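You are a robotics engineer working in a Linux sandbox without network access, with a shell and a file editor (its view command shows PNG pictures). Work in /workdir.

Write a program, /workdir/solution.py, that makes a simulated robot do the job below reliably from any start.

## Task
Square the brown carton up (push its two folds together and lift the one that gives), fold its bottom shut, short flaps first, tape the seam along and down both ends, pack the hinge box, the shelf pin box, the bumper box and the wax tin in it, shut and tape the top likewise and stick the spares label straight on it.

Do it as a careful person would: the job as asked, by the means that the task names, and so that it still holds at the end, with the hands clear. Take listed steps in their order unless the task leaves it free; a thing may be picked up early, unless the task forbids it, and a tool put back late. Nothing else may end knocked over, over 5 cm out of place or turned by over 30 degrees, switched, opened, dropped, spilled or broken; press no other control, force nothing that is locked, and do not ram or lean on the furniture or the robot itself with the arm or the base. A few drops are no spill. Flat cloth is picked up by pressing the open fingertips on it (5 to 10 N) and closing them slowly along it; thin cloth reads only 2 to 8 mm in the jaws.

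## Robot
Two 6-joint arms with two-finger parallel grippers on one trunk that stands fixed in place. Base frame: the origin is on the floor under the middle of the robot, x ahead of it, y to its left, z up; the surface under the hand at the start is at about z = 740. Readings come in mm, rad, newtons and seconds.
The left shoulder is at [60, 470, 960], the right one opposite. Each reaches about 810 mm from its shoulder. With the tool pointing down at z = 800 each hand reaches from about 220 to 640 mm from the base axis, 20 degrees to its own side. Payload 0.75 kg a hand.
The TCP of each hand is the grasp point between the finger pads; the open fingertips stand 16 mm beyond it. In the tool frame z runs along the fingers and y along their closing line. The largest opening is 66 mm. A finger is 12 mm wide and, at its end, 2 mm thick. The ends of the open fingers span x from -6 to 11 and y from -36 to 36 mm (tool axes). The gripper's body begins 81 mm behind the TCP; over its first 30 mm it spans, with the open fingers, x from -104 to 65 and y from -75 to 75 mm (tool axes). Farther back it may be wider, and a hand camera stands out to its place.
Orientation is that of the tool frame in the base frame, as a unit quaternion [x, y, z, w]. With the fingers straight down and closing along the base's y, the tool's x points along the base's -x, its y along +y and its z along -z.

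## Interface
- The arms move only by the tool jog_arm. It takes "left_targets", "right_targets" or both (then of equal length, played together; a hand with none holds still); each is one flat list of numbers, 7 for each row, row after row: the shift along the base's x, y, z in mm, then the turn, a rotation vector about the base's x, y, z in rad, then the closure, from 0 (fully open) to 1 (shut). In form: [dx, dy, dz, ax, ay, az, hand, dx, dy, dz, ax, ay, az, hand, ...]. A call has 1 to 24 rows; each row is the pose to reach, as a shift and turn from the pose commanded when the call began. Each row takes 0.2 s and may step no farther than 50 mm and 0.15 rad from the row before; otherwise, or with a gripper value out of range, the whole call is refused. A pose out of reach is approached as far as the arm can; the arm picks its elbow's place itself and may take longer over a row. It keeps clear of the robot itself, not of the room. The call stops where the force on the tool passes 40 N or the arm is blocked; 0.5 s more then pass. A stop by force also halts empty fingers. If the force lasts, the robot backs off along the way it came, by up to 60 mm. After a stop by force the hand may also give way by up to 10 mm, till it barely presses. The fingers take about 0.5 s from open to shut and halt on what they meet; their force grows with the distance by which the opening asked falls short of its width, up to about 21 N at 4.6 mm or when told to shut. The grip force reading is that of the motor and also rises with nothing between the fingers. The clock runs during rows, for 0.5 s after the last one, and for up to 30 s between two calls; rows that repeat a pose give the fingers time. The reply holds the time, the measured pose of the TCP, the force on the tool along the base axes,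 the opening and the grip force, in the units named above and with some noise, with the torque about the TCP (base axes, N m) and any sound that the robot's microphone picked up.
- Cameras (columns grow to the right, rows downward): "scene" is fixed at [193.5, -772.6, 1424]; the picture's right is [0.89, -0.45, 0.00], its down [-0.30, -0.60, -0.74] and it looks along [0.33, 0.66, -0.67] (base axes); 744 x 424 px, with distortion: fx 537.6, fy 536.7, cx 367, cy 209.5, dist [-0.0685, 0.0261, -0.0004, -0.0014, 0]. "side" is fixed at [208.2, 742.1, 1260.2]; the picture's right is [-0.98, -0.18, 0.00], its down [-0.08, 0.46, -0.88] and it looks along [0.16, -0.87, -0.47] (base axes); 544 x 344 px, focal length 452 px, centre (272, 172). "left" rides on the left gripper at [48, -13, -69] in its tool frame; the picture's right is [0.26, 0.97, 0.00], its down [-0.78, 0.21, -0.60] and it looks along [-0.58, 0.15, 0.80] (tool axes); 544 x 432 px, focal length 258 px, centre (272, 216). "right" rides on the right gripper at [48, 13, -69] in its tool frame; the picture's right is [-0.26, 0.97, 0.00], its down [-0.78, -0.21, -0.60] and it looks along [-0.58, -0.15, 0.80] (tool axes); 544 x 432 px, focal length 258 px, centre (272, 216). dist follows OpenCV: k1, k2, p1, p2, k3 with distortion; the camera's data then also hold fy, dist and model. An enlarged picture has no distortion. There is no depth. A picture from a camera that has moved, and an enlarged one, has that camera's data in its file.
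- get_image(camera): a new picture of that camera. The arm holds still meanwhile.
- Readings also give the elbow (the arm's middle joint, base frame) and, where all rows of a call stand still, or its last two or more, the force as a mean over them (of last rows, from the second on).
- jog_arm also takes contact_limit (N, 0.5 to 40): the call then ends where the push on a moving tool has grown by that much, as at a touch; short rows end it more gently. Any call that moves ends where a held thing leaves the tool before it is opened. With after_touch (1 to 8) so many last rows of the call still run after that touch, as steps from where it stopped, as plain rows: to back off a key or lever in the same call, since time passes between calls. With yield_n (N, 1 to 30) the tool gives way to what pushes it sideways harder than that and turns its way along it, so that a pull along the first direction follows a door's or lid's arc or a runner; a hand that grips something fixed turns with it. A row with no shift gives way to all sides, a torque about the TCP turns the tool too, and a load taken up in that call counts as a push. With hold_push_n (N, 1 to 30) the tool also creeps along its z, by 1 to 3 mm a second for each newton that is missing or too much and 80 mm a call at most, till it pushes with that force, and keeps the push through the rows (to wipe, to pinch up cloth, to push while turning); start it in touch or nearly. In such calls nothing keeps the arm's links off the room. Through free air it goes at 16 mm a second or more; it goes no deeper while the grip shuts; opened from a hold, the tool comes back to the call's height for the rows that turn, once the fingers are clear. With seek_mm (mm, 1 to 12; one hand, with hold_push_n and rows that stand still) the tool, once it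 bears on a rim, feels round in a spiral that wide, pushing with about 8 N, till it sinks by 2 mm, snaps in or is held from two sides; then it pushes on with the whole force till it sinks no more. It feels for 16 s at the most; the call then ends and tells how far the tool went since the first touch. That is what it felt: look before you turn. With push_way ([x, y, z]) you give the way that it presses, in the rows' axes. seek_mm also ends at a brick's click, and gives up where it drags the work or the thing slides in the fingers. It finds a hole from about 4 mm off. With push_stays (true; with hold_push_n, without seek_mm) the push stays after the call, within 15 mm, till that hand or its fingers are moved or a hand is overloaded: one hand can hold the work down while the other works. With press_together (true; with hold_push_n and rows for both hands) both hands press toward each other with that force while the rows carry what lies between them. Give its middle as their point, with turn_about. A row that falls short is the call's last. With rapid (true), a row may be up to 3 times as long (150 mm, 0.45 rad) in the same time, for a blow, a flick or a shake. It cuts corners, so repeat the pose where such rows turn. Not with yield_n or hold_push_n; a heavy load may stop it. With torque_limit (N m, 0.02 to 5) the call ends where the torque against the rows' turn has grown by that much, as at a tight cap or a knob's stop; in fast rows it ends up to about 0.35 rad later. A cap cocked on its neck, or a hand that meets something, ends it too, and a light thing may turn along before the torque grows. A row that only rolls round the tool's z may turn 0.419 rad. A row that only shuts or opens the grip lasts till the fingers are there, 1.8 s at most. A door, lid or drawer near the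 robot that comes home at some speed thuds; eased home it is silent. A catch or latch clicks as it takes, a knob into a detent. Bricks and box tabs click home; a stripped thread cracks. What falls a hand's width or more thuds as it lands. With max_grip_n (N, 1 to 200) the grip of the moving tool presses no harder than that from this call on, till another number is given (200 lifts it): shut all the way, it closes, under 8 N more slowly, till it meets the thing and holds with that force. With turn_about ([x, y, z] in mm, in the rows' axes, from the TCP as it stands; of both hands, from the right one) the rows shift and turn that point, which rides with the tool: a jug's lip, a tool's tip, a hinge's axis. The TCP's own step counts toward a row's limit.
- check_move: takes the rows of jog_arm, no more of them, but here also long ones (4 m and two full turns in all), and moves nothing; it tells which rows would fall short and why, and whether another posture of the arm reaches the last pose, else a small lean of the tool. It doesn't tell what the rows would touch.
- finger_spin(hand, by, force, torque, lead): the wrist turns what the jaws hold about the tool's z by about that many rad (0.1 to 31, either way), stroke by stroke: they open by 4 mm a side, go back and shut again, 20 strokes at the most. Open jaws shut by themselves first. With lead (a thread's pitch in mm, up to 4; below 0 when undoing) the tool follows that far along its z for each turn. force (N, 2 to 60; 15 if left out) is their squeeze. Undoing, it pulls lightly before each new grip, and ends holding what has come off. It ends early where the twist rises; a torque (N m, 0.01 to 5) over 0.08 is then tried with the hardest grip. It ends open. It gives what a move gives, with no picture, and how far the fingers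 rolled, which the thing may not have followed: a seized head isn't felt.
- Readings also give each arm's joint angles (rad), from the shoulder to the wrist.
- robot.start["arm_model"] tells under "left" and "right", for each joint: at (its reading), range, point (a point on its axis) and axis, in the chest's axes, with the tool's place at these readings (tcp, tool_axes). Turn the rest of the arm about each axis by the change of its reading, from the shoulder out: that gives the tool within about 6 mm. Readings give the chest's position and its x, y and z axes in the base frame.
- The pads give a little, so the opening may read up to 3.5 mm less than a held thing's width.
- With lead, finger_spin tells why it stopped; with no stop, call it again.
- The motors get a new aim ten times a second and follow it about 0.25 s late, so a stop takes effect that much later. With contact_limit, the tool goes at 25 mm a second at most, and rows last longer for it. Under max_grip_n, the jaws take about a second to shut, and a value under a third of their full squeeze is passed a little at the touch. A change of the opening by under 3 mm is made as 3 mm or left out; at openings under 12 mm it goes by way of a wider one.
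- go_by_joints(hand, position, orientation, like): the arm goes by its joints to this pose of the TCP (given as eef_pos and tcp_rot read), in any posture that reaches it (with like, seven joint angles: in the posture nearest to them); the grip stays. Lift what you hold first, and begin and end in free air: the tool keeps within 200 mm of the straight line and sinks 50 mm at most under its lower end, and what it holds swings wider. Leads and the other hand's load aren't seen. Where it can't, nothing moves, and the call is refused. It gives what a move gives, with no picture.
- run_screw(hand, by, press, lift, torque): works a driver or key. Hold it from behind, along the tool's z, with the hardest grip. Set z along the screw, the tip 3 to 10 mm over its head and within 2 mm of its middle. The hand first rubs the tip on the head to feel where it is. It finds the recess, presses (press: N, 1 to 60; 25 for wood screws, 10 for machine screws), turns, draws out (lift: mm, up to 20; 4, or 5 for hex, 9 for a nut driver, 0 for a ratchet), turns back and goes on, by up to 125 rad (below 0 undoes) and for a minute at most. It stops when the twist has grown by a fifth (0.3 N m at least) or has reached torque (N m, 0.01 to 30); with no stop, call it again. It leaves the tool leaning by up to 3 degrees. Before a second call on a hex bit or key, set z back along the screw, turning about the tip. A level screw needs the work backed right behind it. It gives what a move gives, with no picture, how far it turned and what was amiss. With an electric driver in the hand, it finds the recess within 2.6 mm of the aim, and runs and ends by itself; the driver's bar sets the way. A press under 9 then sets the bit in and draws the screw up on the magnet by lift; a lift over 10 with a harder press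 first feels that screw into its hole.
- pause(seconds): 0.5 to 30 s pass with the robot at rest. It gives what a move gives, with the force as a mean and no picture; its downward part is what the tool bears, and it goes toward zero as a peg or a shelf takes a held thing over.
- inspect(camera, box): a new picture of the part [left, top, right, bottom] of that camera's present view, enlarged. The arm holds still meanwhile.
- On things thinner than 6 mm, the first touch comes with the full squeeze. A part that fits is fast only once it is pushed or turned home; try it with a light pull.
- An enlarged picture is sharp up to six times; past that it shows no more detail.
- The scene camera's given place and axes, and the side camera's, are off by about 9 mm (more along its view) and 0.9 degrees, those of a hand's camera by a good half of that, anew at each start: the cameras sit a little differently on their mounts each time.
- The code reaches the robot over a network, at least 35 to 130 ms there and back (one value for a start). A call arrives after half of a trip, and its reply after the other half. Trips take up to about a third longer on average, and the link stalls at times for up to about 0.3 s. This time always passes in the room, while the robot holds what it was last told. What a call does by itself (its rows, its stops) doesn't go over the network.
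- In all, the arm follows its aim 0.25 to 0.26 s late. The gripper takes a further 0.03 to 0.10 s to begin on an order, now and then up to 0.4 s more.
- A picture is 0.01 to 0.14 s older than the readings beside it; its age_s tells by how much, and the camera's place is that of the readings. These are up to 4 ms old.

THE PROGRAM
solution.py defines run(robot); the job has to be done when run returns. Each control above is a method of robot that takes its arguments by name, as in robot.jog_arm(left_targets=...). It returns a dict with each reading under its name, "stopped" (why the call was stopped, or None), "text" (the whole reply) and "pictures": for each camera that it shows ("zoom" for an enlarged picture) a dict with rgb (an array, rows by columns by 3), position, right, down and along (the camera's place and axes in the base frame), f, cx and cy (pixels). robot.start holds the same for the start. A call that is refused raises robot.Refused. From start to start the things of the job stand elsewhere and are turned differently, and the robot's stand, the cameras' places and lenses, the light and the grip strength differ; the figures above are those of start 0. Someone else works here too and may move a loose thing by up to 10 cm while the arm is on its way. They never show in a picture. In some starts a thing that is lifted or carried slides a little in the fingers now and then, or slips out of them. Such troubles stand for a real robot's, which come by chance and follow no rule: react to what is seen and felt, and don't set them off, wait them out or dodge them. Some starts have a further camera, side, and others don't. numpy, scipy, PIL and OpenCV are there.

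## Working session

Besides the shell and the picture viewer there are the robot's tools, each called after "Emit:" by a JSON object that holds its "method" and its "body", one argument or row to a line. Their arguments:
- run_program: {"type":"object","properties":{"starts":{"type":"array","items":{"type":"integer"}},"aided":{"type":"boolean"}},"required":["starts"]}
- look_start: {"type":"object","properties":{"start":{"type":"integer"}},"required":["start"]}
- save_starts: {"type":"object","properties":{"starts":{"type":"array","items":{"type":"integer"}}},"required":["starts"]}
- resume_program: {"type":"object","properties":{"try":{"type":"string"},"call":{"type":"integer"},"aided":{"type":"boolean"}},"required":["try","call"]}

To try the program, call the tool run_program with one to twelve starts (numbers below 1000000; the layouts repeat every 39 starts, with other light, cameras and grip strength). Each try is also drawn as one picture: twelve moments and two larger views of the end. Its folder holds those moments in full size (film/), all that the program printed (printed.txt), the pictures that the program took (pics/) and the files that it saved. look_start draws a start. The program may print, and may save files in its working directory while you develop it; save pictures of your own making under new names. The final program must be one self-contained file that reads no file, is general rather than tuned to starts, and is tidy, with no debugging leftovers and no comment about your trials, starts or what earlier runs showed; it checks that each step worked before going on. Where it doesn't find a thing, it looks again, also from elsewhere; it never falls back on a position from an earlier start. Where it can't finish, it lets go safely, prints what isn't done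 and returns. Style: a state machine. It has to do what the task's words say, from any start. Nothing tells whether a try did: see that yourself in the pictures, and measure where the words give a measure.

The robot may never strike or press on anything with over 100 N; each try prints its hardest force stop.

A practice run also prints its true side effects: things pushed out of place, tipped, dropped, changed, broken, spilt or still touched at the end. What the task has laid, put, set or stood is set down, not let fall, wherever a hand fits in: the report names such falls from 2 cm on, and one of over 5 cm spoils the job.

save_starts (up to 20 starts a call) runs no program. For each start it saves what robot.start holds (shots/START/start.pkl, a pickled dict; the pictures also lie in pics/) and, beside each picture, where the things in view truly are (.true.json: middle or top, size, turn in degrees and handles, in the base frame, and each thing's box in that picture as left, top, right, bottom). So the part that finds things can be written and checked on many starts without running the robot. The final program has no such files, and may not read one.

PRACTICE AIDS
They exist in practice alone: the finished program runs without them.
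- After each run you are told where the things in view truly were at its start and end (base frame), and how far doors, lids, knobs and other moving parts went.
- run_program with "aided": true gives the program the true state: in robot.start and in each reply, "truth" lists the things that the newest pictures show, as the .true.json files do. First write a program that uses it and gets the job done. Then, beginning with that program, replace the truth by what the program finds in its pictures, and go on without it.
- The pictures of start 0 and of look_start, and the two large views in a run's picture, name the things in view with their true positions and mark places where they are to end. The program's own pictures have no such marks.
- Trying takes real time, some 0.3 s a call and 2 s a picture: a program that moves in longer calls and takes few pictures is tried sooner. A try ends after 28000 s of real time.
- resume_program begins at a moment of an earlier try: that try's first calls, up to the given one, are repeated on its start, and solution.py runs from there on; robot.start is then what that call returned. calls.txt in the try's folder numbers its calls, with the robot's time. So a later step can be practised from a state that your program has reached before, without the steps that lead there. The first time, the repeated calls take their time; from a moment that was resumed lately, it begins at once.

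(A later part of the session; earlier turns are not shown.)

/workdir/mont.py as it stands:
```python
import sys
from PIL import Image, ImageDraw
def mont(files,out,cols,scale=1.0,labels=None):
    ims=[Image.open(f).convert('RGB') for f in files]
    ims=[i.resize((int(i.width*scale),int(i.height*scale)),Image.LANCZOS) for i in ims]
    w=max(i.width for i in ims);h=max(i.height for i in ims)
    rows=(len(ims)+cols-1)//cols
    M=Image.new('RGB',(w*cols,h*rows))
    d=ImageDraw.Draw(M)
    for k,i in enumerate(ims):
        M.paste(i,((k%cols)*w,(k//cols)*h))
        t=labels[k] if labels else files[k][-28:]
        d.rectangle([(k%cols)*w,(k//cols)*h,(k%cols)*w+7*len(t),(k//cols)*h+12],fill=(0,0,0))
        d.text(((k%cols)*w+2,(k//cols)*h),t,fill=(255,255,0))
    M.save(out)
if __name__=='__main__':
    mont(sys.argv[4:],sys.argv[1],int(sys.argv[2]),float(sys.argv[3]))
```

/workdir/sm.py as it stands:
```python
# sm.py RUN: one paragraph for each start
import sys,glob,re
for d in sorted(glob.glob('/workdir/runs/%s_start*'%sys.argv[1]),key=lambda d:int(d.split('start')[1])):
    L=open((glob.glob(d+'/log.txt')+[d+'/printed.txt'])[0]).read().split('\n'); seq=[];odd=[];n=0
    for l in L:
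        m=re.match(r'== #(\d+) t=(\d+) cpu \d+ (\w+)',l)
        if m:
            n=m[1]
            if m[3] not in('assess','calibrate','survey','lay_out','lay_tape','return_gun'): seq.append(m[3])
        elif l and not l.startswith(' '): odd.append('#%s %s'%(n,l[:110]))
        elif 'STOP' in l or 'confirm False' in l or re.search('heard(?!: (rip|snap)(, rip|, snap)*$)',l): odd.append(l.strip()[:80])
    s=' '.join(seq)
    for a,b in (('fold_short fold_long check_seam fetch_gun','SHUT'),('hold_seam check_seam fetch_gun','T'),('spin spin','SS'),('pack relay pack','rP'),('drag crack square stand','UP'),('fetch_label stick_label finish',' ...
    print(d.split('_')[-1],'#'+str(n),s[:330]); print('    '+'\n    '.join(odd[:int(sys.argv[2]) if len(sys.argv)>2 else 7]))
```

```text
truly, at the start (base frame, mm): brown carton middle [397.0, -127.0, 742.0], turned -81.0 degrees; hinge box middle [308.0, 109.0, 760.0], turned -178.0 degrees; brown carton inside top [353.0, -134.0, 828.0], turned -81.0 degrees; shelf pin box middle [477.0, 91.0, 755.0], turned -130.0 degrees; bumper box middle [338.0, 223.0, 752.0], turned -51.0 degrees; wax tin middle [469.0, 223.0, 757.0], turned 151.0 degrees; spares label middle [597.0, 144.0, 815.0], turned -91.0 degrees; brown carton back wall middle [425.0, -295.0, 752.0], turned to 178.0 degrees (shut 90.0, open 0.0); brown carton back bottom flap middle [332.0, -310.0, 752.0], turned to 0.0 degrees (shut 90.0, open 0.0); brown carton right wall middle [431.0, -330.0, 745.0], turned to 2.0 degrees (shut 90.0, open 0.0); brown carton back top flap middle [517.0, -280.0, 752.0], turned to 0.0 degrees (shut 90.0, open 0.0); brown carton left wall middle [392.0, -93.0, 749.0], turned to 2.0 degrees (shut 90.0, open 0.0); brown carton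 front bottom flap middle [305.0, -142.0, 742.0], turned to 0.0 degrees (shut 90.0, open 0.0); brown carton right bottom flap middle [342.0, -344.0, 745.0], turned to -0.0 degrees (shut 90.0, open 0.0); brown carton left bottom flap middle [303.0, -107.0, 749.0], turned to 0.0 degrees (shut 90.0, open 0.0); brown carton front top flap middle [490.0, -112.0, 742.0], turned to 0.0 degrees (shut 90.0, open 0.0)
truly, at the end (base frame, mm): brown carton middle [436.0, -161.0, 792.0], turned -89.0 degrees; hinge box middle [332.0, -164.0, 763.0], turned 2.0 degrees; brown carton inside top [349.0, -163.0, 748.0], turned -89.0 degrees; shelf pin box middle [373.0, -158.0, 798.0], turned 2.0 degrees; bumper box middle [370.0, -159.0, 826.0], turned 2.0 degrees; wax tin middle [303.0, -161.0, 800.0], turned -27.0 degrees; spares label middle [303.0, -155.0, 845.0], turned -179.0 degrees; brown carton right top flap middle [352.0, -239.0, 838.0], turned to 92.0 degrees (shut 90.0, open 0.0); red tape gun middle [480.0, -508.0, 769.0], turned 1.0 degrees; brown carton right wall middle [351.0, -282.0, 792.0], turned to 91.8 degrees (shut 90.0, open 0.0); brown carton front top flap middle [392.0, -162.0, 843.0], turned to 90.2 degrees (shut 90.0, open 0.0); packing tape roll middle [410.0, -693.0, 764.0], turned 90.0 degrees; brown carton back top flap middle [305.0, -159.0, 843.0], turned to 90.3 degrees (shut 90.0, open 0.0); brown carton right bottom flap middle [352.0, -239.0, 745.0], turned to 89.7 degrees (shut 90.0, open 0.0)
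truly, parts that move: brown carton back wall turns from 90 (shut) to 0 (open) degrees: 178 at the start, 45 to 178 on the way, 88.2 at the end; brown carton back bottom flap turns from 90 (shut) to 0 (open) degrees: 0 at the start, -2.5 to 90.3 on the way, 90 at the end; brown carton right wall turns from 90 (shut) to 0 (open) degrees: 2 at the start, 2 to 135 on the way, 91.8 at the end; brown carton back top flap turns from 90 (shut) to 0 (open) degrees: 0 at the start, -82.5 to 90.4 on the way, 90.3 at the end; brown carton left wall turns from 90 (shut) to 0 (open) degrees: 2 at the start, 2 to 135 on the way, 91.8 at the end; brown carton front bottom flap turns from 90 (shut) to 0 (open) degrees: 0 at the start, 0 to 90.3 on the way, 90 at the end; brown carton right bottom flap turns from 90 (shut) to 0 (open) degrees: -0 at the start, -0 to 149.3 on the way, 89.7 at the end; brown carton left bottom flap turns from 90 (shut) to 0 (open) degrees: 0 at the start, 0 to 150.3 on the way, 89.7 at the end

start 60: the program ran to its end; ended at 1403 s after 705 calls; force stops 0; side effects: none; picture: runs/117_start60/film.png
truly, at the start (base frame, mm): brown carton middle [438.0, -166.0, 742.0], turned -85.0 degrees; hinge box middle [307.0, 57.0, 760.0], turned 79.0 degrees; brown carton inside top [394.0, -170.0, 828.0], turned -85.0 degrees; shelf pin box middle [310.0, 194.0, 755.0], turned -76.0 degrees; bumper box middle [407.0, 219.0, 752.0], turned -25.0 degrees; wax tin middle [440.0, 39.0, 757.0], turned -69.0 degrees; spares label middle [602.0, 47.0, 815.0], turned -77.0 degrees; brown carton left bottom flap middle [346.0, -139.0, 749.0], turned to 0.0 degrees (shut 90.0, open 0.0); brown carton left wall middle [435.0, -131.0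, 749.0], turned to 2.0 degrees (shut 90.0, open 0.0); brown carton front bottom flap middle [345.0, -175.0, 742.0], turned to 0.0 degrees (shut 90.0, open 0.0); label feeder middle [627.0, 53.0, 777.0], turned -77.0 degrees; brown carton left top flap middle [525.0, -124.0, 749.0], turned to 0.0 degrees (shut 90.0, open 0.0); brown carton back bottom flap middle [360.0, -344.0, 752.0], turned to 0.0 degrees (shut 90.0, open 0.0); brown carton front top flap middle [532.0, -158.0, 742.0], turned to 0.0 degrees (shut 90.0, open 0.0); brown carton back wall middle [453.0, -336.0, 752.0], turned to 178.0 degrees (shut 90.0, open 0.0); brown carton right bottom flap middle [367.0, -378.0, 745.0], turned to -0.0 degrees (shut 90.0, open 0.0)
truly, at the end (base frame, mm): brown carton middle [264.0, -154.0, 792.0], turned 94.0 degrees; hinge box middle [365.0, -149.0, 764.0], turned 3.0 degrees; brown carton inside top [350.0, -149.0, 748.0], turned 94.0 degrees; shelf pin box middle [327.0, -152.0, 799.0], turned -177.0 degrees; bumper box middle [326.0, -152.0, 826.0], turned -176.0 degrees; wax tin middle [396.0, -147.0, 801.0], turned -65.0 degrees; spares label middle [602.0, 47.0, 815.0], turned -77.0 degrees; brown carton left top flap middle [357.0, -229.0, 837.0], turned to 93.3 degrees (shut 90.0, open 0.0); red tape gun middle [473.0, -553.0, 769.0], turned 13.0 degrees; brown carton left wall middle [358.0, -272.0, 792.0], turned to 91.4 degrees (shut 90.0, open 0.0); brown carton back top flap middle [469.0, -145.0, 872.0], turned to -48.4 degrees (shut 90.0, open 0.0); brown carton front top flap middle [231.0, -156.0, 871.0], turned to -50.0 degrees (shut 90.0, open 0.0); brown carton left bottom flap middle [357.0, -229.0, 746.0], turned to 89.9 degrees (shut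 90.0, open 0.0); packing tape roll middle [410.0, -743.0, 764.0], turned 90.0 degrees
truly, parts that move: brown carton left bottom flap turns from 90 (shut) to 0 (open) degrees: 0 at the start, 0 to 148.8 on the way, 89.9 at the end; brown carton left wall turns from 90 (shut) to 0 (open) degrees: 2 at the start, 2 to 135 on the way, 91.4 at the end; brown carton front bottom flap turns from 90 (shut) to 0 (open) degrees: 0 at the start, 0 to 90.4 on the way, 90.1 at the end; brown carton left top flap turns from 90 (shut) to 0 (open) degrees: 0 at the start, 0 to 153 on the way, 93.3 at the end; brown carton back bottom flap turns from 90 (shut) to 0 (open) degrees: 0 at the start, -2.4 to 90.3 on the way, 90.1 at the end; brown carton front top flap turns from 90 (shut) to 0 (open) degrees: 0 at the start, -85.7 to 0.6 on the way, -50 at the end; brown carton back wall turns from 90 (shut) to 0 (open) degrees: 178 at the start, 45 to 178 on the way, 88.6 at the end; brown carton right bottom flap turns from 90 (shut) to 0 (open) degrees: -0 at the start, -0 to 152.4 on the way, 89.9 at the end

start 108: the program ran to its end; ended at 1407 s after 744 calls; force stops 0; side effects: none; picture: runs/117_start108/film.png
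truly, at the start (base frame, mm): brown carton middle [418.0, -248.0, 742.0], turned -99.0 degrees; hinge box middle [365.0, -68.0, 760.0], turned -2.0 degrees; brown carton inside top [374.0, -242.0, 828.0], turned -99.0 degrees; shelf pin box middle [334.0, 160.0, 755.0], turned 46.0 degrees; bumper box middle [347.0, 38.0, 752.0], turned 162.0 degrees; wax tin middle [532.0, 140.0, 757.0], turned 112.0 degrees; spares label middle [558.0, -11.0, 815.0], turned -77.0 degrees; brown carton left bottom flap middle [334.0, -200.0, 749.0], turned to 0.0 degrees (shut 90.0, open 0.0); brown carton front bottom flap middle [325.0, -234.0, 742.0], turned to 0.0 degrees (shut 90.0, open 0.0); brown carton left wall middle [423.0, -213.0, 749.0], turned to 2.0 degrees (shut 90.0, open 0.0); brown carton left top flap middle [512.0, -227.0, 749.0], turned to 0.0 degrees (shut 90.0, open 0.0); brown carton front top flap middle [510.0, -262.0, 742.0], turned to 0.0 degrees (shut 90.0, open 0.0); brown carton back bottom flap middle [300.0, -402.0, 752.0], turned to 0.0 degrees (shut 90.0, open 0.0); brown carton back wall middle [392.0, -416.0, 752.0], turned to 178.0 degrees (shut 90.0, open 0.0); brown carton right bottom flap middle [298.0, -438.0, 745.0], turned to -0.0 degrees (shut 90.0, open 0.0); brown carton right wall middle [387.0, -451.0, 745.0], turned to 2.0 degrees (shut 90.0, open 0.0)
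truly, at the end (base frame, mm): brown carton middle [431.0, -158.0, 792.0], turned -88.0 degrees; hinge box middle [331.0, -157.0, 763.0], turned -179.0 degrees; brown carton inside top [344.0, -160.0, 748.0], turned -88.0 degrees; shelf pin box middle [372.0, -156.0, 798.0], turned 2.0 degrees; bumper box middle [366.0, -156.0, 826.0], turned 2.0 degrees; wax tin middle [300.0, -158.0, 800.0], turned -80.0 degrees; spares label middle [558.0, -11.0, 815.0], turned -77.0 degrees; brown carton right top flap middle [348.0, -236.0, 838.0], turned to 91.1 degrees (shut 90.0, open 0.0); brown carton right wall middle [347.0, -279.0, 792.0], turned to 91.8 degrees (shut 90.0, open 0.0); brown carton front top flap middle [387.0, -159.0, 843.0], turned to 90.3 degrees (shut 90.0, open 0.0); brown carton back top flap middle [300.0, -156.0, 843.0], turned to 90.3 degrees (shut 90.0, open 0.0); red tape gun middle [547.0, -681.0, 769.0], turned 41.0 degrees; brown carton right bottom flap middle [348.0, -236.0, 745.0], turned to 89.7 degrees (shut 90.0, open 0.0)
truly, parts that move: brown carton left bottom flap turns from 90 (shut) to 0 (open) degrees: 0 at the start, 0 to 150.2 on the way, 89.7 at the end; brown carton front bottom flap turns from 90 (shut) to 0 (open) degrees: 0 at the start, 0 to 90.4 on the way, 90 at the end; brown carton left wall turns from 90 (shut) to 0 (open) degrees: 2 at the start, 2 to 135 on the way, 91.8 at the end; brown carton left top flap turns from 90 (shut) to 0 (open) degrees: 0 at the start, 0 to 152.4 on the way, 92.7 at the end; brown carton front top flap turns from 90 (shut) to 0 (open) degrees: 0 at the start, -77.7 to 90.3 on the way, 90.3 at the end; brown carton back bottom flap turns from 90 (shut) to 0 (open) degrees: 0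 at the start, -2.3 to 90.3 on the way, 90 at the end; brown carton back wall turns from 90 (shut) to 0 (open) degrees: 178 at the start, 45 to 178 on the way, 88.2 at the end; brown carton right bottom flap turns from 90 (shut) to 0 (open) degrees: -0 at the start, -0 to 151.7 on the way, 89.7 at the end
```

```bash
cd /workdir && python3 sm.py 117 9; grep -H "label in hand" runs/117_*/log.txt | cut -c1-260
```

```text
start46 #705 clear clear UP SHUT SS shift T roll stand flare rP recover seek pack rP rP rP SHUT SS shift T L
    #340 STOP stopped in row 5 (right hand): the held thing left the tool; the comma
    #328 pack: stopped in row 5 (right hand): the held thing left the tool; the commanded pose is now the measured one
    #705 The carton is packed, taped and labelled; the label is 1 degrees off the seam.
    #705 END failures {'pack': 1}
start48 #716 clear clear UP SHUT SS T roll stand flare rP recover rP rP rP rP SHUT SS shift T L
    #332 confirm False hinge [359, 24, 0] err [4.1 1.1] 0
    #325 pack: the hinge box has been moved
    #716 The carton is packed, taped and labelled; the label is 0 degrees off the seam.
    #716 END failures {'pack': 1}
start53 #804 clear clear clear drag crack square square recover square square recover square stand SHUT SS T roll stand flare rP rP pack relay recover rP pack SHUT SS shift shift shift T shift shift shift L
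    #132 STOP stopped in row 10 (left hand): the force on the tool passed its limit 
    #127 square: stopped in row 10 (left hand): the force on the tool passed its limit at 40 N (the readings are from a
    #162 STOP stopped in row 5 (left hand): the force on the tool passed its limit a
    #157 square: stopped in row 5 (left hand): the force on the tool passed its limit at 40 N (the readings are from af
    #491 confirm False shelf [417, 212, 41] err [-3.8  0.9] -19
    #485 relay: the shelf pin box has been moved
    #804 The carton is packed, taped and labelled; the label is 3 degrees off the seam.
    #804 END failures {'square': 4, 'relay': 1}
start54 #714 clear clear UP SHUT SS shift T roll stand flare rP rP pack relay recover rP rP SHUT SS shift T L
    #424 confirm False shelf [364, 302, 56] err [-2.5  2.2] 0
    #418 relay: the shelf pin box has been moved
    #714 The carton is packed, taped and labelled; the label is 0 degrees off the seam.
    #714 END failures {'relay': 1}
start55 #772 clear recover seek clear recover seek clear clear clear UP SHUT SS shift T roll stand flare pack relay recover rP rP rP pack recover put_back rP SHUT SS T L
    #58 STOP stopped in row 9 (left hand): the held thing left the tool; the command
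    #47 clear: stopped in row 9 (left hand): the held thing left the tool; the commanded pose is now the measured one
    #76 STOP stopped in row 5 (left hand): the held thing left the tool; the command
    #65 clear: stopped in row 5 (left hand): the held thing left the tool; the commanded pose is now the measured one
    #372 confirm False hinge [514, 267, 212] err [ 7.9 30.6] -32
    #366 relay: the hinge box has been moved
    #382 confirm False hinge [507, 231, 154] err [ 1.4 -4.7] 0
    #512 pack: the right arm cannot reach [ 331. -152.  972.]
    #772 The carton is packed, taped and labelled; the label is 0 degrees off the seam.
start57 #104 clear clear recover seek clear recover seek clear recover seek clear recover seek clear recover seek clear
    #65 clear: the wax tin is not where it was
    #74 clear: the wax tin is not where it was
    #81 clear: the wax tin is not where it was
    #88 clear: the wax tin is not where it was
    #97 clear: the wax tin is not where it was
    #104 clear: the wax tin is not where it was
    #104 Not done: squaring the carton up, shutting and taping the bottom, packing the hinge box, packing the wax tin, 
    #104 END failures {'clear': 6}
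start58 #452 clear clear clear drag crack recover clear drag crack recover clear drag crack recover clear UP SHUT SS shift T roll stand flare pack relay recover pack relay recover pack relay recover pack relay recover pack relay recover pack relay
    #101 crack: the carton does not open
    #123 crack: the carton does not open
    #152 crack: the carton does not open
    #424 confirm False hinge [352, 274, 178] err [ 4.6 -0.9] 0
    #418 relay: the hinge box has been moved
    #432 relay: the hinge box cannot be brought within reach
    #437 relay: the hinge box cannot be brought within reach
    #442 relay: the hinge box cannot be brought within reach
    #447 relay: the hinge box cannot be brought within reach
start59 #864 clear clear clear UP SHUT SS shift T roll stand flare rP recover rP rP rP rP SHUT fold_long check_seam fetch_gun SS shift T L
    #357 confirm False hinge [295, 105, -1] err [-1.   4.1] 1
    #350 pack: the hinge box has been moved
    #864 The carton is packed, taped and labelled; the label is 0 degrees off the seam.
    #864 END failures {'pack': 1, 'fold_long': 1}
start60 #696 clear clear clear UP SHUT T SS T T roll stand flare rP rP flare rP rP fold_short recover recover recover recover recover
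    #651 assess: the carton is not as it should be
    #660 assess: the carton is not as it should be
    #669 assess: the carton is not as it should be
    #678 assess: the carton is not as it should be
    #687 assess: the carton is not as it should be
    #696 assess: the carton is not as it should be
    #696 Not done: shutting and taping the top, sticking the label on
    #696 END failures {'hold_seam': 1, 'assess': 6}
start83 #808 clear clear clear UP SHUT SS T SS SS SS SS SS SS SS SS SS SS SS SS shift SS SS SS SS shift SS SS SS SS SS SS SS SS shift SS SS SS SS shift
    #808 END failures {}
start84 #802 clear clear clear UP SHUT SS T T SS roll stand flare rP rP rP rP SHUT SS T fetch_label spin L
    #802 The carton is packed, taped and labelled; the label is 3 degrees off the seam.
    #802 END failures {'hold_seam': 1}
start108 #740 clear clear clear UP SHUT SS T roll stand flare rP pack relay recover seek pack relay recover seek rP pack relay recover pack pack rP SHUT SS shift T recover seek fetch_gun recover seek fetch_gun recover fetch_gun recover T recover T
    #399 STOP stopped in row 11 (left hand): the held thing left the tool; the comma
    #387 relay: stopped in row 11 (left hand): the held thing left the tool; the commanded pose is now the measured one
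    #422 STOP stopped in row 5 (left hand): the held thing left the tool; the comman
    #409 relay: stopped in row 5 (left hand): the held thing left the tool; the commanded pose is now the measured one
    #452 confirm False wax [297, 76, 0] err [7.6 3.5] 0
    #486 confirm False shelf [321, 75, 134] err [23.6  1.1] -3
    #479 relay: the shelf pin box has been moved
    #496 confirm False shelf [303, 74, 46] err [6.4 0.4] -0
    #690 STOP stopped in row 11 (right hand): the held thing left the tool; the comm
runs/117_start46/log.txt:  label in hand (array([ 1.5, -3.2, -0.2, 20.2]), np.float64(0.9981217998473941)) {'name': 'spares label', 'centre': [337.0, -149.0, 845.0], 'size': [76.0, 114.0, 0.0], 'yaw': -179.0, 'tilt': 0, 'foot_top_z': [844.0, 845.0]}
runs/117_start48/log.txt:  label in hand (array([-2.8,  0. ,  0. , 12.8]), np.float64(0.9936456501651634)) {'name': 'spares label', 'centre': [299.0, -153.0, 845.0], 'size': [76.0, 114.0, 0.0], 'yaw': -179.0, 'tilt': 0, 'foot_top_z': [844.0, 846.0]}
runs/117_start53/log.txt:  label in hand (array([ 2.2, -1.5, -3. , 14.6]), np.float64(0.9863887682056094)) {'name': 'spares label', 'centre': [323.0, -105.0, 846.0], 'size': [76.0, 114.0, 0.0], 'yaw': -175.0, 'tilt': 0, 'foot_top_z': [844.0, 847.0]}
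runs/117_start54/log.txt:  label in hand (array([-0.5, -1. ,  0. , 18. ]), np.float64(0.9957724430652917)) {'name': 'spares label', 'centre': [307.0, -148.0, 845.0], 'size': [76.0, 114.0, 0.0], 'yaw': 179.0, 'tilt': 0, 'foot_top_z': [844.0, 845.0]}
runs/117_start55/log.txt:  label in hand (array([ 0.5,  0.5,  0. , 16.1]), np.float64(0.9889310271389297)) {'name': 'spares label', 'centre': [289.0, -154.0, 846.0], 'size': [76.0, 114.0, 0.0], 'yaw': -178.0, 'tilt': 1, 'foot_top_z': [845.0, 846.0]}
runs/117_start59/log.txt:  label in hand (array([ 1.8, -5. , -0.5, 18.8]), np.float64(0.9943912023648074)) {'name': 'spares label', 'centre': [303.0, -155.0, 845.0], 'size': [76.0, 114.0, 0.0], 'yaw': -179.0, 'tilt': 0, 'foot_top_z': [844.0, 845.0]}
runs/117_start84/log.txt:  label in hand (array([-3.2, -3.5,  3. , 18. ]), np.float64(0.9441219677176392)) {'name': 'spares label', 'centre': [373.0, -109.0, 845.0], 'size': [76.0, 114.0, 0.0], 'yaw': -92.0, 'tilt': 0, 'foot_top_z': [844.0, 845.0]}
```

```bash
cd /workdir && grep -n -A3 "== .* assess" runs/117_start83/log.txt | grep -v "^--" | cut -c1-220 | sed -n 8,50p; ls runs/117_start83 | grep top_ | head -20
```

```text
24-  #152 seen [ 350. -150.    0.] sh 90 [0. 0.] [0. 0.] [1.04, 0.76] | true c[346, -149, 876] y0.2 lw=89
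25-== #152 t=302 cpu 36 fold_short
26:== #159 t=329 cpu 36 assess
27-  #162 seen [ 351.  -150.     0.2] sh 89 [90. 90.] [1. 1.] [1.03] | true c[346, -148, 876] y0.2 lBf=93 lw=89 rBf=93
28-== #162 t=331 cpu 37 fold_long
29-== #173 t=349 cpu 37 check_seam
51:== #247 t=476 cpu 39 assess
52-   taped .#########........
53-  #251 seen [ 346.9 -153.2    0.8] sh 94 [90. 90.] [90. 90.] [1.47] | true c[342, -150, 876] y0.5 bBf=90 fBf=90 lBf=93 lw=92 rBf=93
54-== #251 t=484 cpu 40 spin
55:== #256 t=496 cpu 40 assess
56-   taped ...#.#####........
57-  #259 seen [ 336.  -150.   -89.2] sh 93 [90. 90.] [90. 90.] [1.35, 0.8] | true c[336, -148, 876] y-89.3 bBf=90 fBf=90 lBf=93 lw=92 rBf=93
58-== #259 t=498 cpu 41 spin
59:== #264 t=512 cpu 41 assess
60-   taped ........#######...
61-  #267 seen [ 335.  -150.5   -0.5] sh 92 [90. 90.] [90. 90.] [1.39, 0.92] | true c[333, -148, 876] y0.0 bBf=90 fBf=90 lBf=93 lw=92 rBf=93
62-== #267 t=514 cpu 42 hold_seam
85:== #328 t=618 cpu 44 assess
86-   taped ###############...
87-  #332 seen [ 338.  -145.1    1.2] sh 93 [90. 90.] [90. 90.] [1.77] | true c[334, -144, 876] y0.9 bBf=90 fBf=90 lBf=93 lw=92 rBf=93
88-== #332 t=626 cpu 45 spin
89:== #338 t=639 cpu 45 assess
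90-   taped ...############...
91-  #341 seen [ 335.  -149.   -88.8] sh 93 [90. 90.] [90. 90.] [1.63, 0.72] | true c[336, -149, 876] y-88.6 bBf=90 fBf=90 lBf=93 lw=92 rBf=93
92-== #341 t=641 cpu 46 spin
93:== #346 t=655 cpu 46 assess
94-   taped ###############...
95-  #349 seen [ 338.5 -150.    -0.5] sh 93 [90. 90.] [90. 90.] [1.78, 0.89] | true c[336, -148, 876] y-0.2 bBf=90 fBf=90 lBf=93 lw=92 rBf=93
96-== #349 t=657 cpu 47 spin
97:== #354 t=670 cpu 47 assess
98-   taped ...#.##########...
99-  #357 seen [ 336.  -150.   -89.8] sh 93 [90. 90.] [90. 90.] [1.59, 0.72] | true c[336, -150, 876] y-89.3 bBf=90 fBf=90 lBf=93 lw=92 rBf=93
100-== #357 t=672 cpu 48 spin
101:== #362 t=685 cpu 48 assess
102-   taped ###############...
103-  #365 seen [ 345. -150.    0.] sh 94 [90. 90.] [90. 90.] [1.76, 0.86] | true c[340, -148, 876] y0.0 bBf=90 fBf=90 lBf=93 lw=92 rBf=93
104-== #365 t=687 cpu 49 spin
105:== #370 t=700 cpu 49 assess
106-   taped ...############...
107-  #373 seen [ 344.  -150.   -89.2] sh 92 [90. 90.] [89. 90.] [1.63, 0.71] | true c[344, -149, 876] y-89.5 bBf=90 fBf=90 lBf=93 lw=92 rBf=93
108-== #373 t=702 cpu 50 spin
109:== #378 t=715 cpu 50 assess
top_175.png
top_251.png
top_259.png
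top_267.png
top_272.png
top_332.png
top_341.png
top_349.png
top_357.png
top_365.png
top_373.png
top_381.png
top_389.png
top_397.png
top_406.png
top_414.png
top_422.png
top_430.png
top_439.png
top_447.png
```

```bash
cd /workdir && cat src/b_vision.py
```

```text
# ------------------------------------------------------------------ pictures

def corners(*spans):
    """The corners of the box with these spans along x, y and z."""
    return np.array(list(itertools.product(*spans)), float)


def drum(x, y, radius, heights):
    """Points round an upright cylinder."""
    return np.array([(x + radius * np.cos(a), y + radius * np.sin(a), z)
                     for a in np.linspace(0, 2 * np.pi, 24, endpoint=False) for z in heights])


def finger(opening, side):
    """Points that enclose one finger, in the tool frame."""
    inner = side * opening / 2
    return np.vstack([corners((-3, 10), (inner, inner + side * 3), (16,)),
                      corners((-36, 25), (inner, inner + side * 38), (-62,))])


COLOURS = {  # mean and spread of warmth and of distance from green, against the table's
    "table": ((0.03, 0.0), (0.11, 0.04)), "grey": ((0.01, 0.165), (0.09, 0.04)),
    "card": ((0.35, 0.14), (0.09, 0.045)), "tape": ((0.8, 0.07), (0.13, 0.08)),
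    "blue": ((-0.55, 0.17), (0.13, 0.09)), "red": ((0.55, 0.72), (0.2, 0.15)),
    "green": ((-0.05, -0.4), (0.15, 0.07)), "yellow": ((1.15, -0.5), (0.3, 0.15))}


class View:
    """A picture of a hand camera, placed by the arm's calibration."""

    def __init__(self, arm, picture, opening):
        self.arm, self.q, self.opening = arm, arm.q, opening
        self.rgb, self.f, self.centre = picture["rgb"], picture["f"], vec(picture["cx"], picture["cy"]) - 0.5
        p, R = arm.chain(arm.q)[:2]
        axes = Rotation.from_matrix(np.column_stack([picture[k] for k in ("right", "down", "along")])).as_matrix()
        self.mount = R.T @ (picture["position"] - p), R.T @ axes
        self.settle()

    def placed(self, errors):
        p, R = self.arm.pose(self.q, errors)
        return p + R @ (self.mount[0] + errors[12:15]), R @ turn(errors[15:18]) @ self.mount[1]

    def settle(self):
        """Take the arm's present calibration over."""
        self.at, self.axes = self.placed(self.arm.errors)
        self.shares, self.known = None, {}
        p, R = self.arm.pose(self.q)
        self.hidden = cv2.dilate(self.paint([p + finger(self.opening, s) @ R.T for s in (1, -1)]), np.ones((15, 15))) > 0

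    def project(self, points):
        local = (points - self.at) @ self.axes
        return self.centre + self.f * local[..., :2] / np.maximum(local[..., 2:], 5)

    def rays(self, pixels):
        """Unit directions in the camera's own axes."""
        local = np.insert((pixels - self.centre) / self.f, 2, 1, axis=-1)
        return local / np.linalg.norm(local, axis=-1, keepdims=True)

    def outlines(self, solids):
        """The outlines of convex solids, as far as they are in front of the camera, in sixteenths of a pixel."""
        for points in solids:
            depth = (points - self.at) @ self.axes[:, 2] - 10
            if depth.max() <= 0:
                continue
            if depth.min() < 0:
                near, far = points[depth <= 0], points[depth > 0, None]
                share = depth[depth > 0, None] / (depth[depth > 0, None] - depth[depth <= 0])
                points = np.vstack([far[:, 0], (far + share[..., None] * (near - far)).reshape(-1, 3)])
            yield cv2.convexHull((self.project(points) * 16).round().astype(np.int32))

    def paint(self, solids):
        """A mask of what these convex solids cover."""
        mask = np.zeros(self.rgb.shape[:2], np.uint8)
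        for outline in self.outlines(solids):
            cv2.fillConvexPoly(mask, outline, 1, shift=4)
        return mask

    def tones(self):
        """For each pixel: how warm it is, how far from green, and how bright, all as logarithms."""
        r, g, b = np.moveaxis(np.log(cv2.GaussianBlur(self.rgb.astype(np.float32), (0, 0), 0.8) + 6), 2, 0)
        return np.dstack([0.6 * (r - g) - 0.8 * (b - g), 0.8 * (r - g) + 0.6 * (b - g), (r + g + b) / 3])

    def evidence(self, own, maybe=()):
        """1 where a pixel has one of the own colours, -1 where it has not, 0 where that tells nothing."""
        if self.shares is None:
            tones = self.tones() - self.arm.table_tone
            cost = np.array([(((tones[..., :2] - mean) / spread) ** 2).sum(2) for mean, spread in COLOURS.values()],
                            np.float32)
            odds = np.exp((cost.min(0) - cost) / 2)
            self.shares = dict(zip(COLOURS, (odds / odds.sum(0)).astype(np.float16)))
            grey, bright = self.shares.pop("grey"), np.clip(tones[..., 2] / 0.2 + 0.5, 0, 1)
            self.shares.update(white=grey * bright, dark=grey * (1 - bright))
            self.lit = np.clip((tones[..., 2] + 1.9) / 0.4, 0, 1) * ~self.hidden
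        if (own, maybe) not in self.known:
            plus, zero = (sum(self.shares[c].astype(np.float32) for c in group) for group in (own, maybe))
            self.known[own, maybe] = ((2 * plus + zero - 1) * self.lit).astype(np.float32)
        return self.known[own, maybe]

    def total(self, solids, image):
        """The sum of an image over what the solids cover."""
        outlines = list(self.outlines(solids))
        if not outlines:
            return 0.0
        points = np.vstack(outlines)[:, 0] // 16
        low = np.maximum(points.min(0) - 1, 0)
        part = image[low[1]:max(points[:, 1].max() + 2, 0), low[0]:max(points[:, 0].max() + 2, 0)]
        if not part.size:
            return 0.0
        mask = np.zeros(part.shape, np.uint8)
        for outline in outlines:
            cv2.fillConvexPoly(mask, outline - low * 16, 1, shift=4)
        return cv2.mean(part, mask)[0] * cv2.countNonZero(mask)

    def from_above(self, image, grid):
        """An image of this view resampled at a grid of points; zero where they are not seen."""
        pixels = self.project(grid).astype(np.float32)
        pixels[(grid - self.at) @ self.axes[:, 2] < 50] = -99
        return cv2.remap(image, pixels, None, cv2.INTER_LINEAR)


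def level_grid(xs, ys, z):
    return np.dstack([*np.meshgrid(xs, ys, indexing="ij"), np.full((len(xs), len(ys)), z)])


# --------------------------------------------------------------- calibration

def features(view):
    """Pixels and descriptors of features, found in the picture as it is and as seen from above."""
    sift, pitch = cv2.SIFT_create(contrastThreshold=0.012), 0.8
    grey, clear = cv2.cvtColor(view.rgb, cv2.COLOR_RGB2GRAY), (~view.hidden).astype(np.uint8)
    grid = level_grid(np.arange(200, 820, pitch), np.arange(-600, 400, pitch), TABLE + 10)
    near = np.linalg.norm(grid - view.at, axis=2) < 600
    pixels, descriptors = [], []
    for flat in (False, True):
        image, mask = grey, clear
        if flat:
            image, mask = view.from_above(grey, grid), cv2.erode(view.from_above(clear, grid) * near, np.ones((9, 9)))
        points, found = sift.detectAndCompute(image, mask)
        if points:
            spots = np.array([point.pt for point in points]) - 0.25
            pixels.append(view.project(grid[0, 0] + pitch * spots[:, ::-1] @ np.eye(2, 3)) if flat else spots)
            descriptors.append(np.sqrt(found / found.sum(1, keepdims=True)))
    return (np.vstack(pixels), np.vstack(descriptors)) if pixels else None


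def matches(views):
    """Features seen twice: the two views' numbers and the two pixels of each."""
    found, rows = [features(view) for view in views], []
    for i, j in itertools.combinations([k for k, f in enumerate(found) if f and len(f[0]) > 20], 2):
        likeness = found[i][1] @ found[j][1].T
        best = likeness.argmax(1)
        second, first = (1 - np.partition(likeness, -2, 1)[:, -2:]).T
        keep = (first < 0.64 * second) & (likeness.argmax(0)[best] == np.arange(len(best)))
        a, b = found[i][0][keep], found[j][0][best[keep]]
        if len(a) >= 12:
            flat = [(u - views[k].centre) / views[k].f for k, u in ((i, a), (j, b))]
            fits = cv2.findEssentialMat(*flat, np.eye(3), cv2.RANSAC, 0.999, 1.5 / views[i].f)[1]
            if fits is not None and fits.sum() >= 12:
                rows += [(i, j, *u, *v) for u, v, ok in zip(a, b, fits.ravel()) if ok]
    rows = np.array(rows).reshape(-1, 6)
    return rows[:, :2].astype(int), rows[:, 2:].reshape(-1, 2, 2)


def calibrate(views):
    """Find the errors of both arms from what their cameras saw twice; returns the points seen."""
    pairs, pixels = matches(views)
    if len(pairs) < 600:
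        raise Failure("the cameras see too little to calibrate the arms")
    spread = np.repeat([0.012, 0.05, 2.5, 0.009, 6.0, 0.011], 3)
    rays, owners = views[0].rays(pixels), [HANDS.index(view.arm.hand) for view in views]

    def sights(x):
        errors = x.reshape(2, -1) * spread
        at, axes = map(np.array, zip(*[view.placed(errors[k]) for view, k in zip(views, owners)]))
        return at[pairs], np.einsum("nkij,nkj->nki", axes[pairs], rays)

    def misses(x):
        at, way = sights(x)
        base = at[:, 1] - at[:, 0]
        return (views[0].f * (np.cross(way[:, 0], way[:, 1]) * base).sum(1)
                / np.linalg.norm(np.cross(base[:, None], way), axis=(1, 2)))

    x = np.zeros(36)
    for scale in (30, 20, 20, 10, 10, 5, 5, 3, 2, 2, 1, 1, 1, 0.7, 0.7):
        miss = misses(x)
        slopes = np.array([misses(x + 1e-4 * d) - miss for d in np.eye(36)]) / 1e-4
        weights = 0.5 / (1 + (miss / scale) ** 2) ** 2 / scale ** 2
        x = x - np.linalg.solve(slopes * weights @ slopes.T + np.eye(36), slopes @ (weights * miss) + x)
    good = np.abs(misses(x)) < 1
    if good.mean() < 0.5:
        raise Failure("the calibration of the arms does not fit the pictures")
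    for view, k in zip(views, owners):
        view.arm.errors = x.reshape(2, -1)[k] * spread
        view.settle()
    at, way = (a[good] for a in sights(x))
    wide = (way[:, 0] * way[:, 1]).sum(1) < np.cos(0.3)
    across = np.eye(3) - way[wide, :, :, None] * way[wide, :, None, :]
    return np.linalg.solve(across.sum(1), np.einsum("nkij,nkj->ni", across, at[wide])[..., None])[..., 0]


def table_tone(views):
    """The colour of the table as this camera renders it."""
    patch = [corners((260, 600), (-550, 300), (TABLE,))]
    tones = np.vstack([view.tones()[(view.paint(patch) > 0) & ~view.hidden][::7] for view in views])
    tone = vec(0.03, -0.16, 0)
    for _ in range(5):
        tone = np.median(tones[(np.abs(tones - tone)[:, :2] < (0.2, 0.06)).all(1)], axis=0)
    return tone.astype(np.float32)


# ------------------------------------------------------------ finding things

def placed(solids, x, y, yaw, z=TABLE):
    """Solids given about their foot, put at a place."""
    R = rz(yaw)
    return [vec(x, y, z) + points @ R.T for points in solids]


def climb(score, start, steps, rounds=5):
    """Pattern search for the top of a score; the steps halve in each round."""
    x, steps = np.array(start, float), np.array(steps, float)
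    best = score(x)
    for _ in range(rounds):
        for _ in range(12):
            before = x
            for step in np.diag(steps)[steps > 0]:
                for trial in (x + step, x - step):
                    if (value := score(trial)) > best:
                        x, best = trial, value
                        break
            if x is before:
                break
            if (value := score(2 * x - before)) > best:
                x, best = 2 * x - before, value
        steps = steps / 2
    return x, best


def fit(views, shape, colours, starts, steps, rounds=5, backdrop=None, inertia=0):
    """The values for which shape(*values) covers the colours best, and how well it does, from -1 to 1.

    With a backdrop, only the pixels in front of that solid count.
    inertia: how many pixels it takes to draw a value one unit away from the first start."""
    images = [view.evidence(*colours) * (1 if backdrop is None else view.paint([backdrop])) for view in views]

    def score(values):
        solids = shape(*values)
        return sum(view.total(solids, image) for view, image in zip(views, images)) - (inertia * np.abs(values - expected)).sum()

    expected = vec(*starts[0])
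    starts = sorted(np.array(starts, float), key=score, reverse=True)[:3]
    rough = max((climb(score, start, steps, 2) for start in starts), key=lambda result: result[1])[0]
    values, best = climb(score, rough, np.array(steps) / 4, rounds - 2)
    seen = sum(view.total(shape(*values), np.abs(image)) for view, image in zip(views, images))
    return values, best / max(seen, 150)


def likely_places(views, solids, colours, yaws, region):
    """For each yaw, the place within the region where the top of a thing matches the pictures best."""
    pitch, top = 4.0, max(points[:, 2].max() for points in solids)
    grid = level_grid(np.arange(60, 860, pitch), np.arange(-860, 620, pitch), TABLE + top)
    plan = sum(view.from_above(view.evidence(*colours), grid) for view in views)
    plan /= 0.5 + sum(view.from_above(np.abs(view.evidence(*colours)), grid) for view in views)
    allowed = region(grid[..., :2])
    reach = int(max(np.hypot(*points[:, :2].T).max() for points in solids) / pitch) + 1
    places = []
    for yaw in yaws:
        kernel = np.zeros((2 * reach + 1,) * 2, np.float32)
        for points in solids:
            outline = ((points @ rz(yaw).T)[:, 1::-1] / pitch + reach).round().astype(np.int32)
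            cv2.fillConvexPoly(kernel, cv2.convexHull(outline), 1)
        match = np.where(allowed, cv2.filter2D(plan, -1, kernel, borderType=cv2.BORDER_CONSTANT), -np.inf)
        places.append((*grid.reshape(-1, 3)[match.argmax(), :2], yaw))
    return places
```

```bash
cd /workdir && sed -n 28,86p runs/117_start83/log.txt | cut -c1-200; python3 mont.py v/a.png 3 1 runs/117_start83/top_{251,267,332,349,365,381}.png
```

```text
== #162 t=331 cpu 37 fold_long
== #173 t=349 cpu 37 check_seam
   taped ..................
  #175 seen [ 346.  -157.5    0.8] sh 94 [90. 90.] [90. 90.] [1.06] | true c[342, -156, 876] y0.0 bBf=90 fBf=90 lBf=93 lw=92 rBf=93
== #175 t=351 cpu 37 fetch_gun
  #178 confirm True tape [472, -593, 10] err [ 3.8 -1.8] 1
  #180 confirm True tape [472, -592, 10] err [ 4.4 -1.4] 1
== #188 t=376 cpu 38 lay_tape
  #189 hold [-59.5 -16.9  19.   50. ] centre err [ 6.3 -0.8 -1.4] tilt 50/49 yaw 10/10
  #193 hold [-59.6 -17.7  19.1  50. ] centre err [ 8.6 -2.6 -0.3] tilt 89/89 yaw 92/93
  #196 heard: rip
  #203 heard: rip
  #206 hold [-60.6 -17.9  18.6  52. ] centre err [ 8.8 -2.1 -1.2] tilt 91/89 yaw 85/95
  #221 heard: rip
  #222 heard: rip
  #232 heard: rip
  #233 heard: rip
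  #235 heard: rip
  #236 heard: snap
== #237 t=459 cpu 39 return_gun
  #238 hold [-61.  -18.1  18.1  52.5] centre err [10.  -1.9 -1.2] tilt 91/87 yaw 89/100
  #240 hold [-60.  -17.3  18.1  51.5] centre err [ 5.  -0.1 -2.8] tilt 52/49 yaw 10/9
  #245 confirm True tape [475, -595, 10] err [ 4.2 -1.2] 1
== #247 t=476 cpu 39 assess
   taped .#########........
  #251 seen [ 346.9 -153.2    0.8] sh 94 [90. 90.] [90. 90.] [1.47] | true c[342, -150, 876] y0.5 bBf=90 fBf=90 lBf=93 lw=92 rBf=93
== #251 t=484 cpu 40 spin
== #256 t=496 cpu 40 assess
   taped ...#.#####........
  #259 seen [ 336.  -150.   -89.2] sh 93 [90. 90.] [90. 90.] [1.35, 0.8] | true c[336, -148, 876] y-89.3 bBf=90 fBf=90 lBf=93 lw=92 rBf=93
== #259 t=498 cpu 41 spin
== #264 t=512 cpu 41 assess
   taped ........#######...
  #267 seen [ 335.  -150.5   -0.5] sh 92 [90. 90.] [90. 90.] [1.39, 0.92] | true c[333, -148, 876] y0.0 bBf=90 fBf=90 lBf=93 lw=92 rBf=93
== #267 t=514 cpu 42 hold_seam
== #270 t=520 cpu 42 check_seam
   taped ........#######...
  #272 seen [ 338.  -150.     0.2] sh 94 [90. 90.] [90. 90.] [1.4] | true c[333, -148, 876] y0.0 bBf=90 fBf=90 lBf=93 rBf=93
== #272 t=521 cpu 42 fetch_gun
  #275 confirm True tape [475, -595, 10] err [ 4.2 -1.2] 1
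  #279 confirm True tape [475, -596, 9] err [ 4.2 -1.6] 0
== #287 t=547 cpu 43 lay_tape
  #288 hold [-61.  -17.2  19.2  49.8] centre err [ 6.1 -1.4 -1.5] tilt 50/49 yaw 10/9
  #292 hold [-62.2 -17.6  19.5  50.5] centre err [ 8.9 -1.6 -0.8] tilt 90/89 yaw 91/92
  #295 heard: rip
  #297 heard: rip
  #306 hold [-62.5 -18.5  19.4  50.5] centre err [ 8.4 -2.1 -0.8] tilt 90/88 yaw 92/98
  #310 heard: rip
  #311 heard: rip
  #313 heard: rip
  #315 heard: rip
  #316 heard: rip
  #317 heard: snap
== #318 t=601 cpu 43 return_gun
  #319 hold [-62.1 -18.3  18.   53.4] centre err [11.8 -1.8 -1.1] tilt 93/89 yaw 79/96
  #321 hold [-61.  -17.1  19.5  49.9] centre err [ 5.5 -1.9 -1.4] tilt 51/49 yaw 10/10
  #326 confirm True tape [476, -594, 10] err [ 4.5 -2.7] -0
== #328 t=618 cpu 44 assess
   taped ###############...
```

View /workdir/v/a.png

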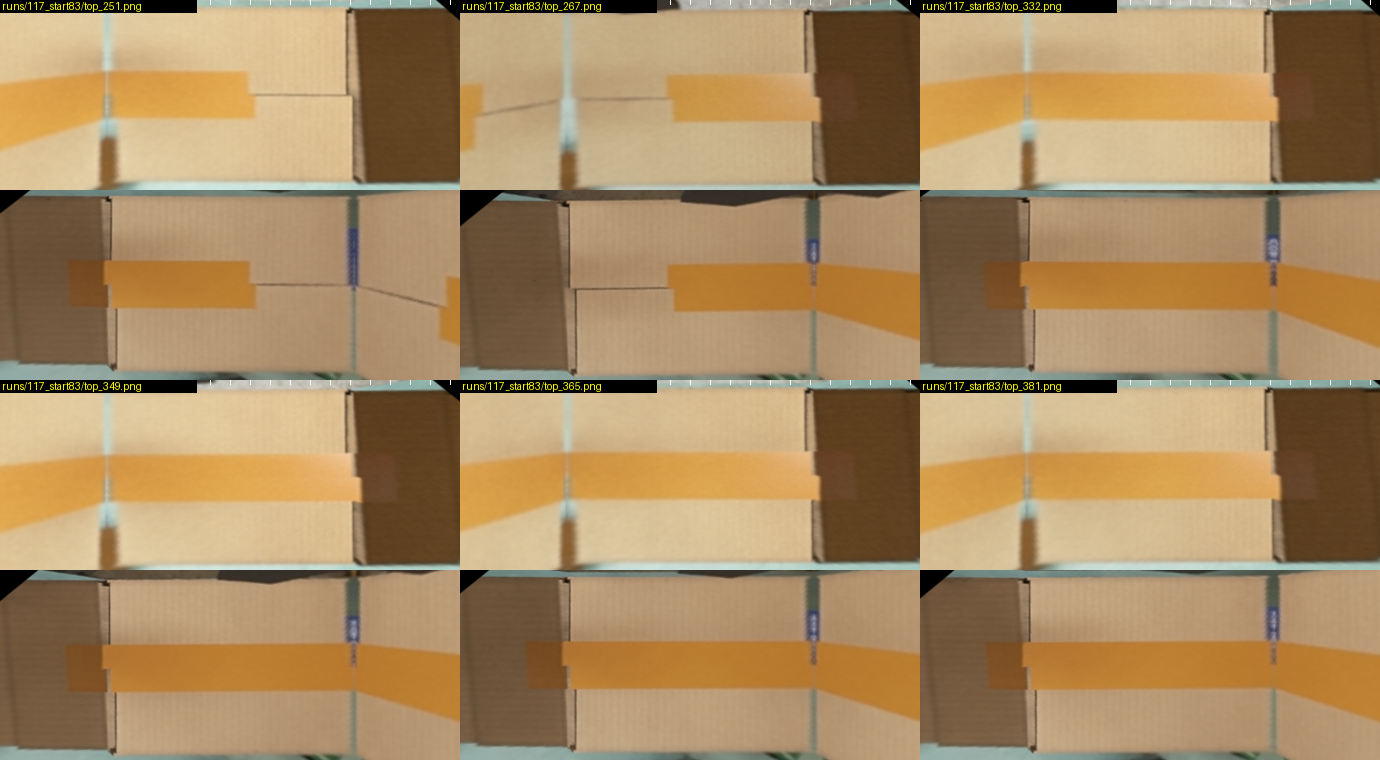

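```bash
cd /workdir && for s in 46 48 53 54 55 59 60 84 108; do echo -n "$s: "; awk '/== .* lay_tape/{on=1;h=0;w=0;t=0} on&&/hold/{h++} on&&/heard/{n=gsub(/rip/,"rip"); if(h<3)w+=n; else t+=n} on&&/return_gun/{printf "%d+%d ",w,t; on=0}' runs/117_start$s/log.txt; grep taped runs/117_start$s/log.txt | awk '{print $2}' | tail -3 | tr '\n' ' '; echo; done
```

```text
46: 3+7 3+5 3+7 3+6 ........#######... ###############... carton 
48: 3+7 3+5 3+7 3+5 ........#######... ################## carton 
53: 3+7 3+5 3+7 3+5 ###############... ###############... carton 
54: 3+7 3+5 3+7 3+5 ........#######... ###############... carton 
55: 3+7 3+5 3+7 3+5 ........#######... ###############... carton 
59: 3+7 3+5 3+0 3+7 3+5 ........#######... ###############... carton 
60: 0+7 3+0 0+5 3+0 ...############... ...############... ###############... 
84: 1+7 0+5 3+0 3+8 3+5 #################. ...############... carton 
108: 3+7 3+4 3+7 ........#######... ........########.. ........#######... 
```

```bash
cd /workdir && cat runs/117_start57/log.txt | cut -c1-330 | head -40; echo; sed -n '/#5[0-9][0-9] /,$p' runs/117_start60/log.txt | cut -c1-200 | tail -32
```

```text
== #0 t=0 cpu 0 calibrate
== #47 t=93 cpu 25 survey
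== #47 t=93 cpu 32 lay_out
   flat [405, -233, 0] err [-5.4 -0.2] -0 | label [577, 94, -4] err [-4.   2.5] -4 | tape [416, -579, 10] err [-7.7  0.1] 0 | hinge [316, 51, -2] err [-4.  -0.9] -1 | wax [418, 32, 0] err [-3.4  1.4] 0 | shelf [447, 139, 91] err [-2.4  0.4] -0 | bumper [393, 239, 52] err [-3.1  1.1] -0 front 213.0
   station [ 350. -150.] bench [ 404.6 -233.2   -0.4]
== #47 t=93 cpu 32 clear
  #49 confirm True hinge [316, 53, -1] err [-3.7  0.9] -0
  #53 confirm True hinge [316, 53, -2] err [-3.7  0.9] -0
  #65 confirm True hinge [312, 139, 0] err [-3.8  0.8] 0
== #65 t=146 cpu 33 clear
clear: the wax tin is not where it was
== #67 t=148 cpu 33 recover
== #70 t=155 cpu 33 seek
== #74 t=163 cpu 34 assess
== #74 t=163 cpu 34 clear
clear: the wax tin is not where it was
== #76 t=166 cpu 34 recover
== #79 t=173 cpu 34 seek
== #81 t=178 cpu 34 assess
== #81 t=178 cpu 34 clear
clear: the wax tin is not where it was
== #83 t=183 cpu 34 recover
== #86 t=190 cpu 34 seek
== #88 t=195 cpu 35 assess
== #88 t=195 cpu 35 clear
clear: the wax tin is not where it was
== #90 t=200 cpu 35 recover
== #93 t=207 cpu 35 seek
== #97 t=215 cpu 35 assess
== #97 t=215 cpu 35 clear
clear: the wax tin is not where it was
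== #99 t=218 cpu 36 recover
== #102 t=225 cpu 36 seek
== #104 t=229 cpu 36 assess
== #104 t=229 cpu 36 clear
clear: the wax tin is not where it was
Not done: squaring the carton up, shutting and taping the bottom, packing the hinge box, packing the wax tin, packing the shelf pin box, packing the bumper box, shutting and taping the top, sticking the label on
END failures {'clear': 6}

== #614 t=1200 cpu 72 pack
  #619 confirm True bumper [291, 54, 181] err [ 0.6 -1.8] 0
  #622 confirm True bumper [290, 54, 180] err [ 0.3 -1.8] -1
  packed bumper [328, -154, 3] err [ 1.8 -0.8] -1 [326.0, -153.0, 826.0] 0
== #638 t=1248 cpu 73 assess
  #644 seen [ 351.  -153.     2.2] sh 90 [0. 0.] [-59. -59.] [0.9] | true c[350, -150, 792] y3.5 btf=-48 fBf=90 ftf=-50 lBf=90 lw=91 rBf=90
== #644 t=1258 cpu 74 fold_short
== #651 t=1288 cpu 74 assess
  #657 seen [ 351.  -153.     2.2] sh 90 [90. 90.] [-59. -59.] [0.9] | true c[350, -150, 792] y3.5 btf=-48 fBf=90 ftf=-50 lBf=90 ltf=93 lw=91 rBf=90 rtf=93
assess: the carton is not as it should be
== #657 t=1295 cpu 75 recover
== #660 t=1306 cpu 75 assess
  #666 seen [ 351.  -153.     2.2] sh 90 [90. 90.] [-59. -59.] [0.9] | true c[350, -150, 792] y3.5 btf=-48 fBf=90 ftf=-50 lBf=90 ltf=93 lw=91 rBf=90 rtf=93
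assess: the carton is not as it should be
== #666 t=1314 cpu 76 recover
== #669 t=1325 cpu 76 assess
  #675 seen [ 351.  -153.     2.2] sh 90 [90. 90.] [-59. -59.] [0.9] | true c[350, -150, 792] y3.5 btf=-48 fBf=90 ftf=-50 lBf=90 ltf=93 lw=91 rBf=90 rtf=93
assess: the carton is not as it should be
== #675 t=1334 cpu 78 recover
== #678 t=1344 cpu 78 assess
  #684 seen [ 351.  -153.     2.2] sh 90 [90. 90.] [-59. -59.] [0.9] | true c[350, -150, 792] y3.5 btf=-48 fBf=90 ftf=-50 lBf=90 ltf=93 lw=91 rBf=90 rtf=93
assess: the carton is not as it should be
== #684 t=1353 cpu 79 recover
== #687 t=1364 cpu 79 assess
  #693 seen [ 351.  -153.     2.2] sh 90 [90. 90.] [-59. -59.] [0.9] | true c[350, -150, 792] y3.5 btf=-48 fBf=90 ftf=-50 lBf=90 ltf=93 lw=91 rBf=90 rtf=93
assess: the carton is not as it should be
== #693 t=1373 cpu 80 recover
== #696 t=1384 cpu 80 assess
  #702 seen [ 351.  -153.     2.2] sh 90 [90. 90.] [-59. -59.] [0.9] | true c[350, -150, 792] y3.5 btf=-48 fBf=90 ftf=-50 lBf=90 ltf=93 lw=91 rBf=90 rtf=93
assess: the carton is not as it should be
Not done: shutting and taping the top, sticking the label on
END failures {'hold_seam': 1, 'assess': 6}
```

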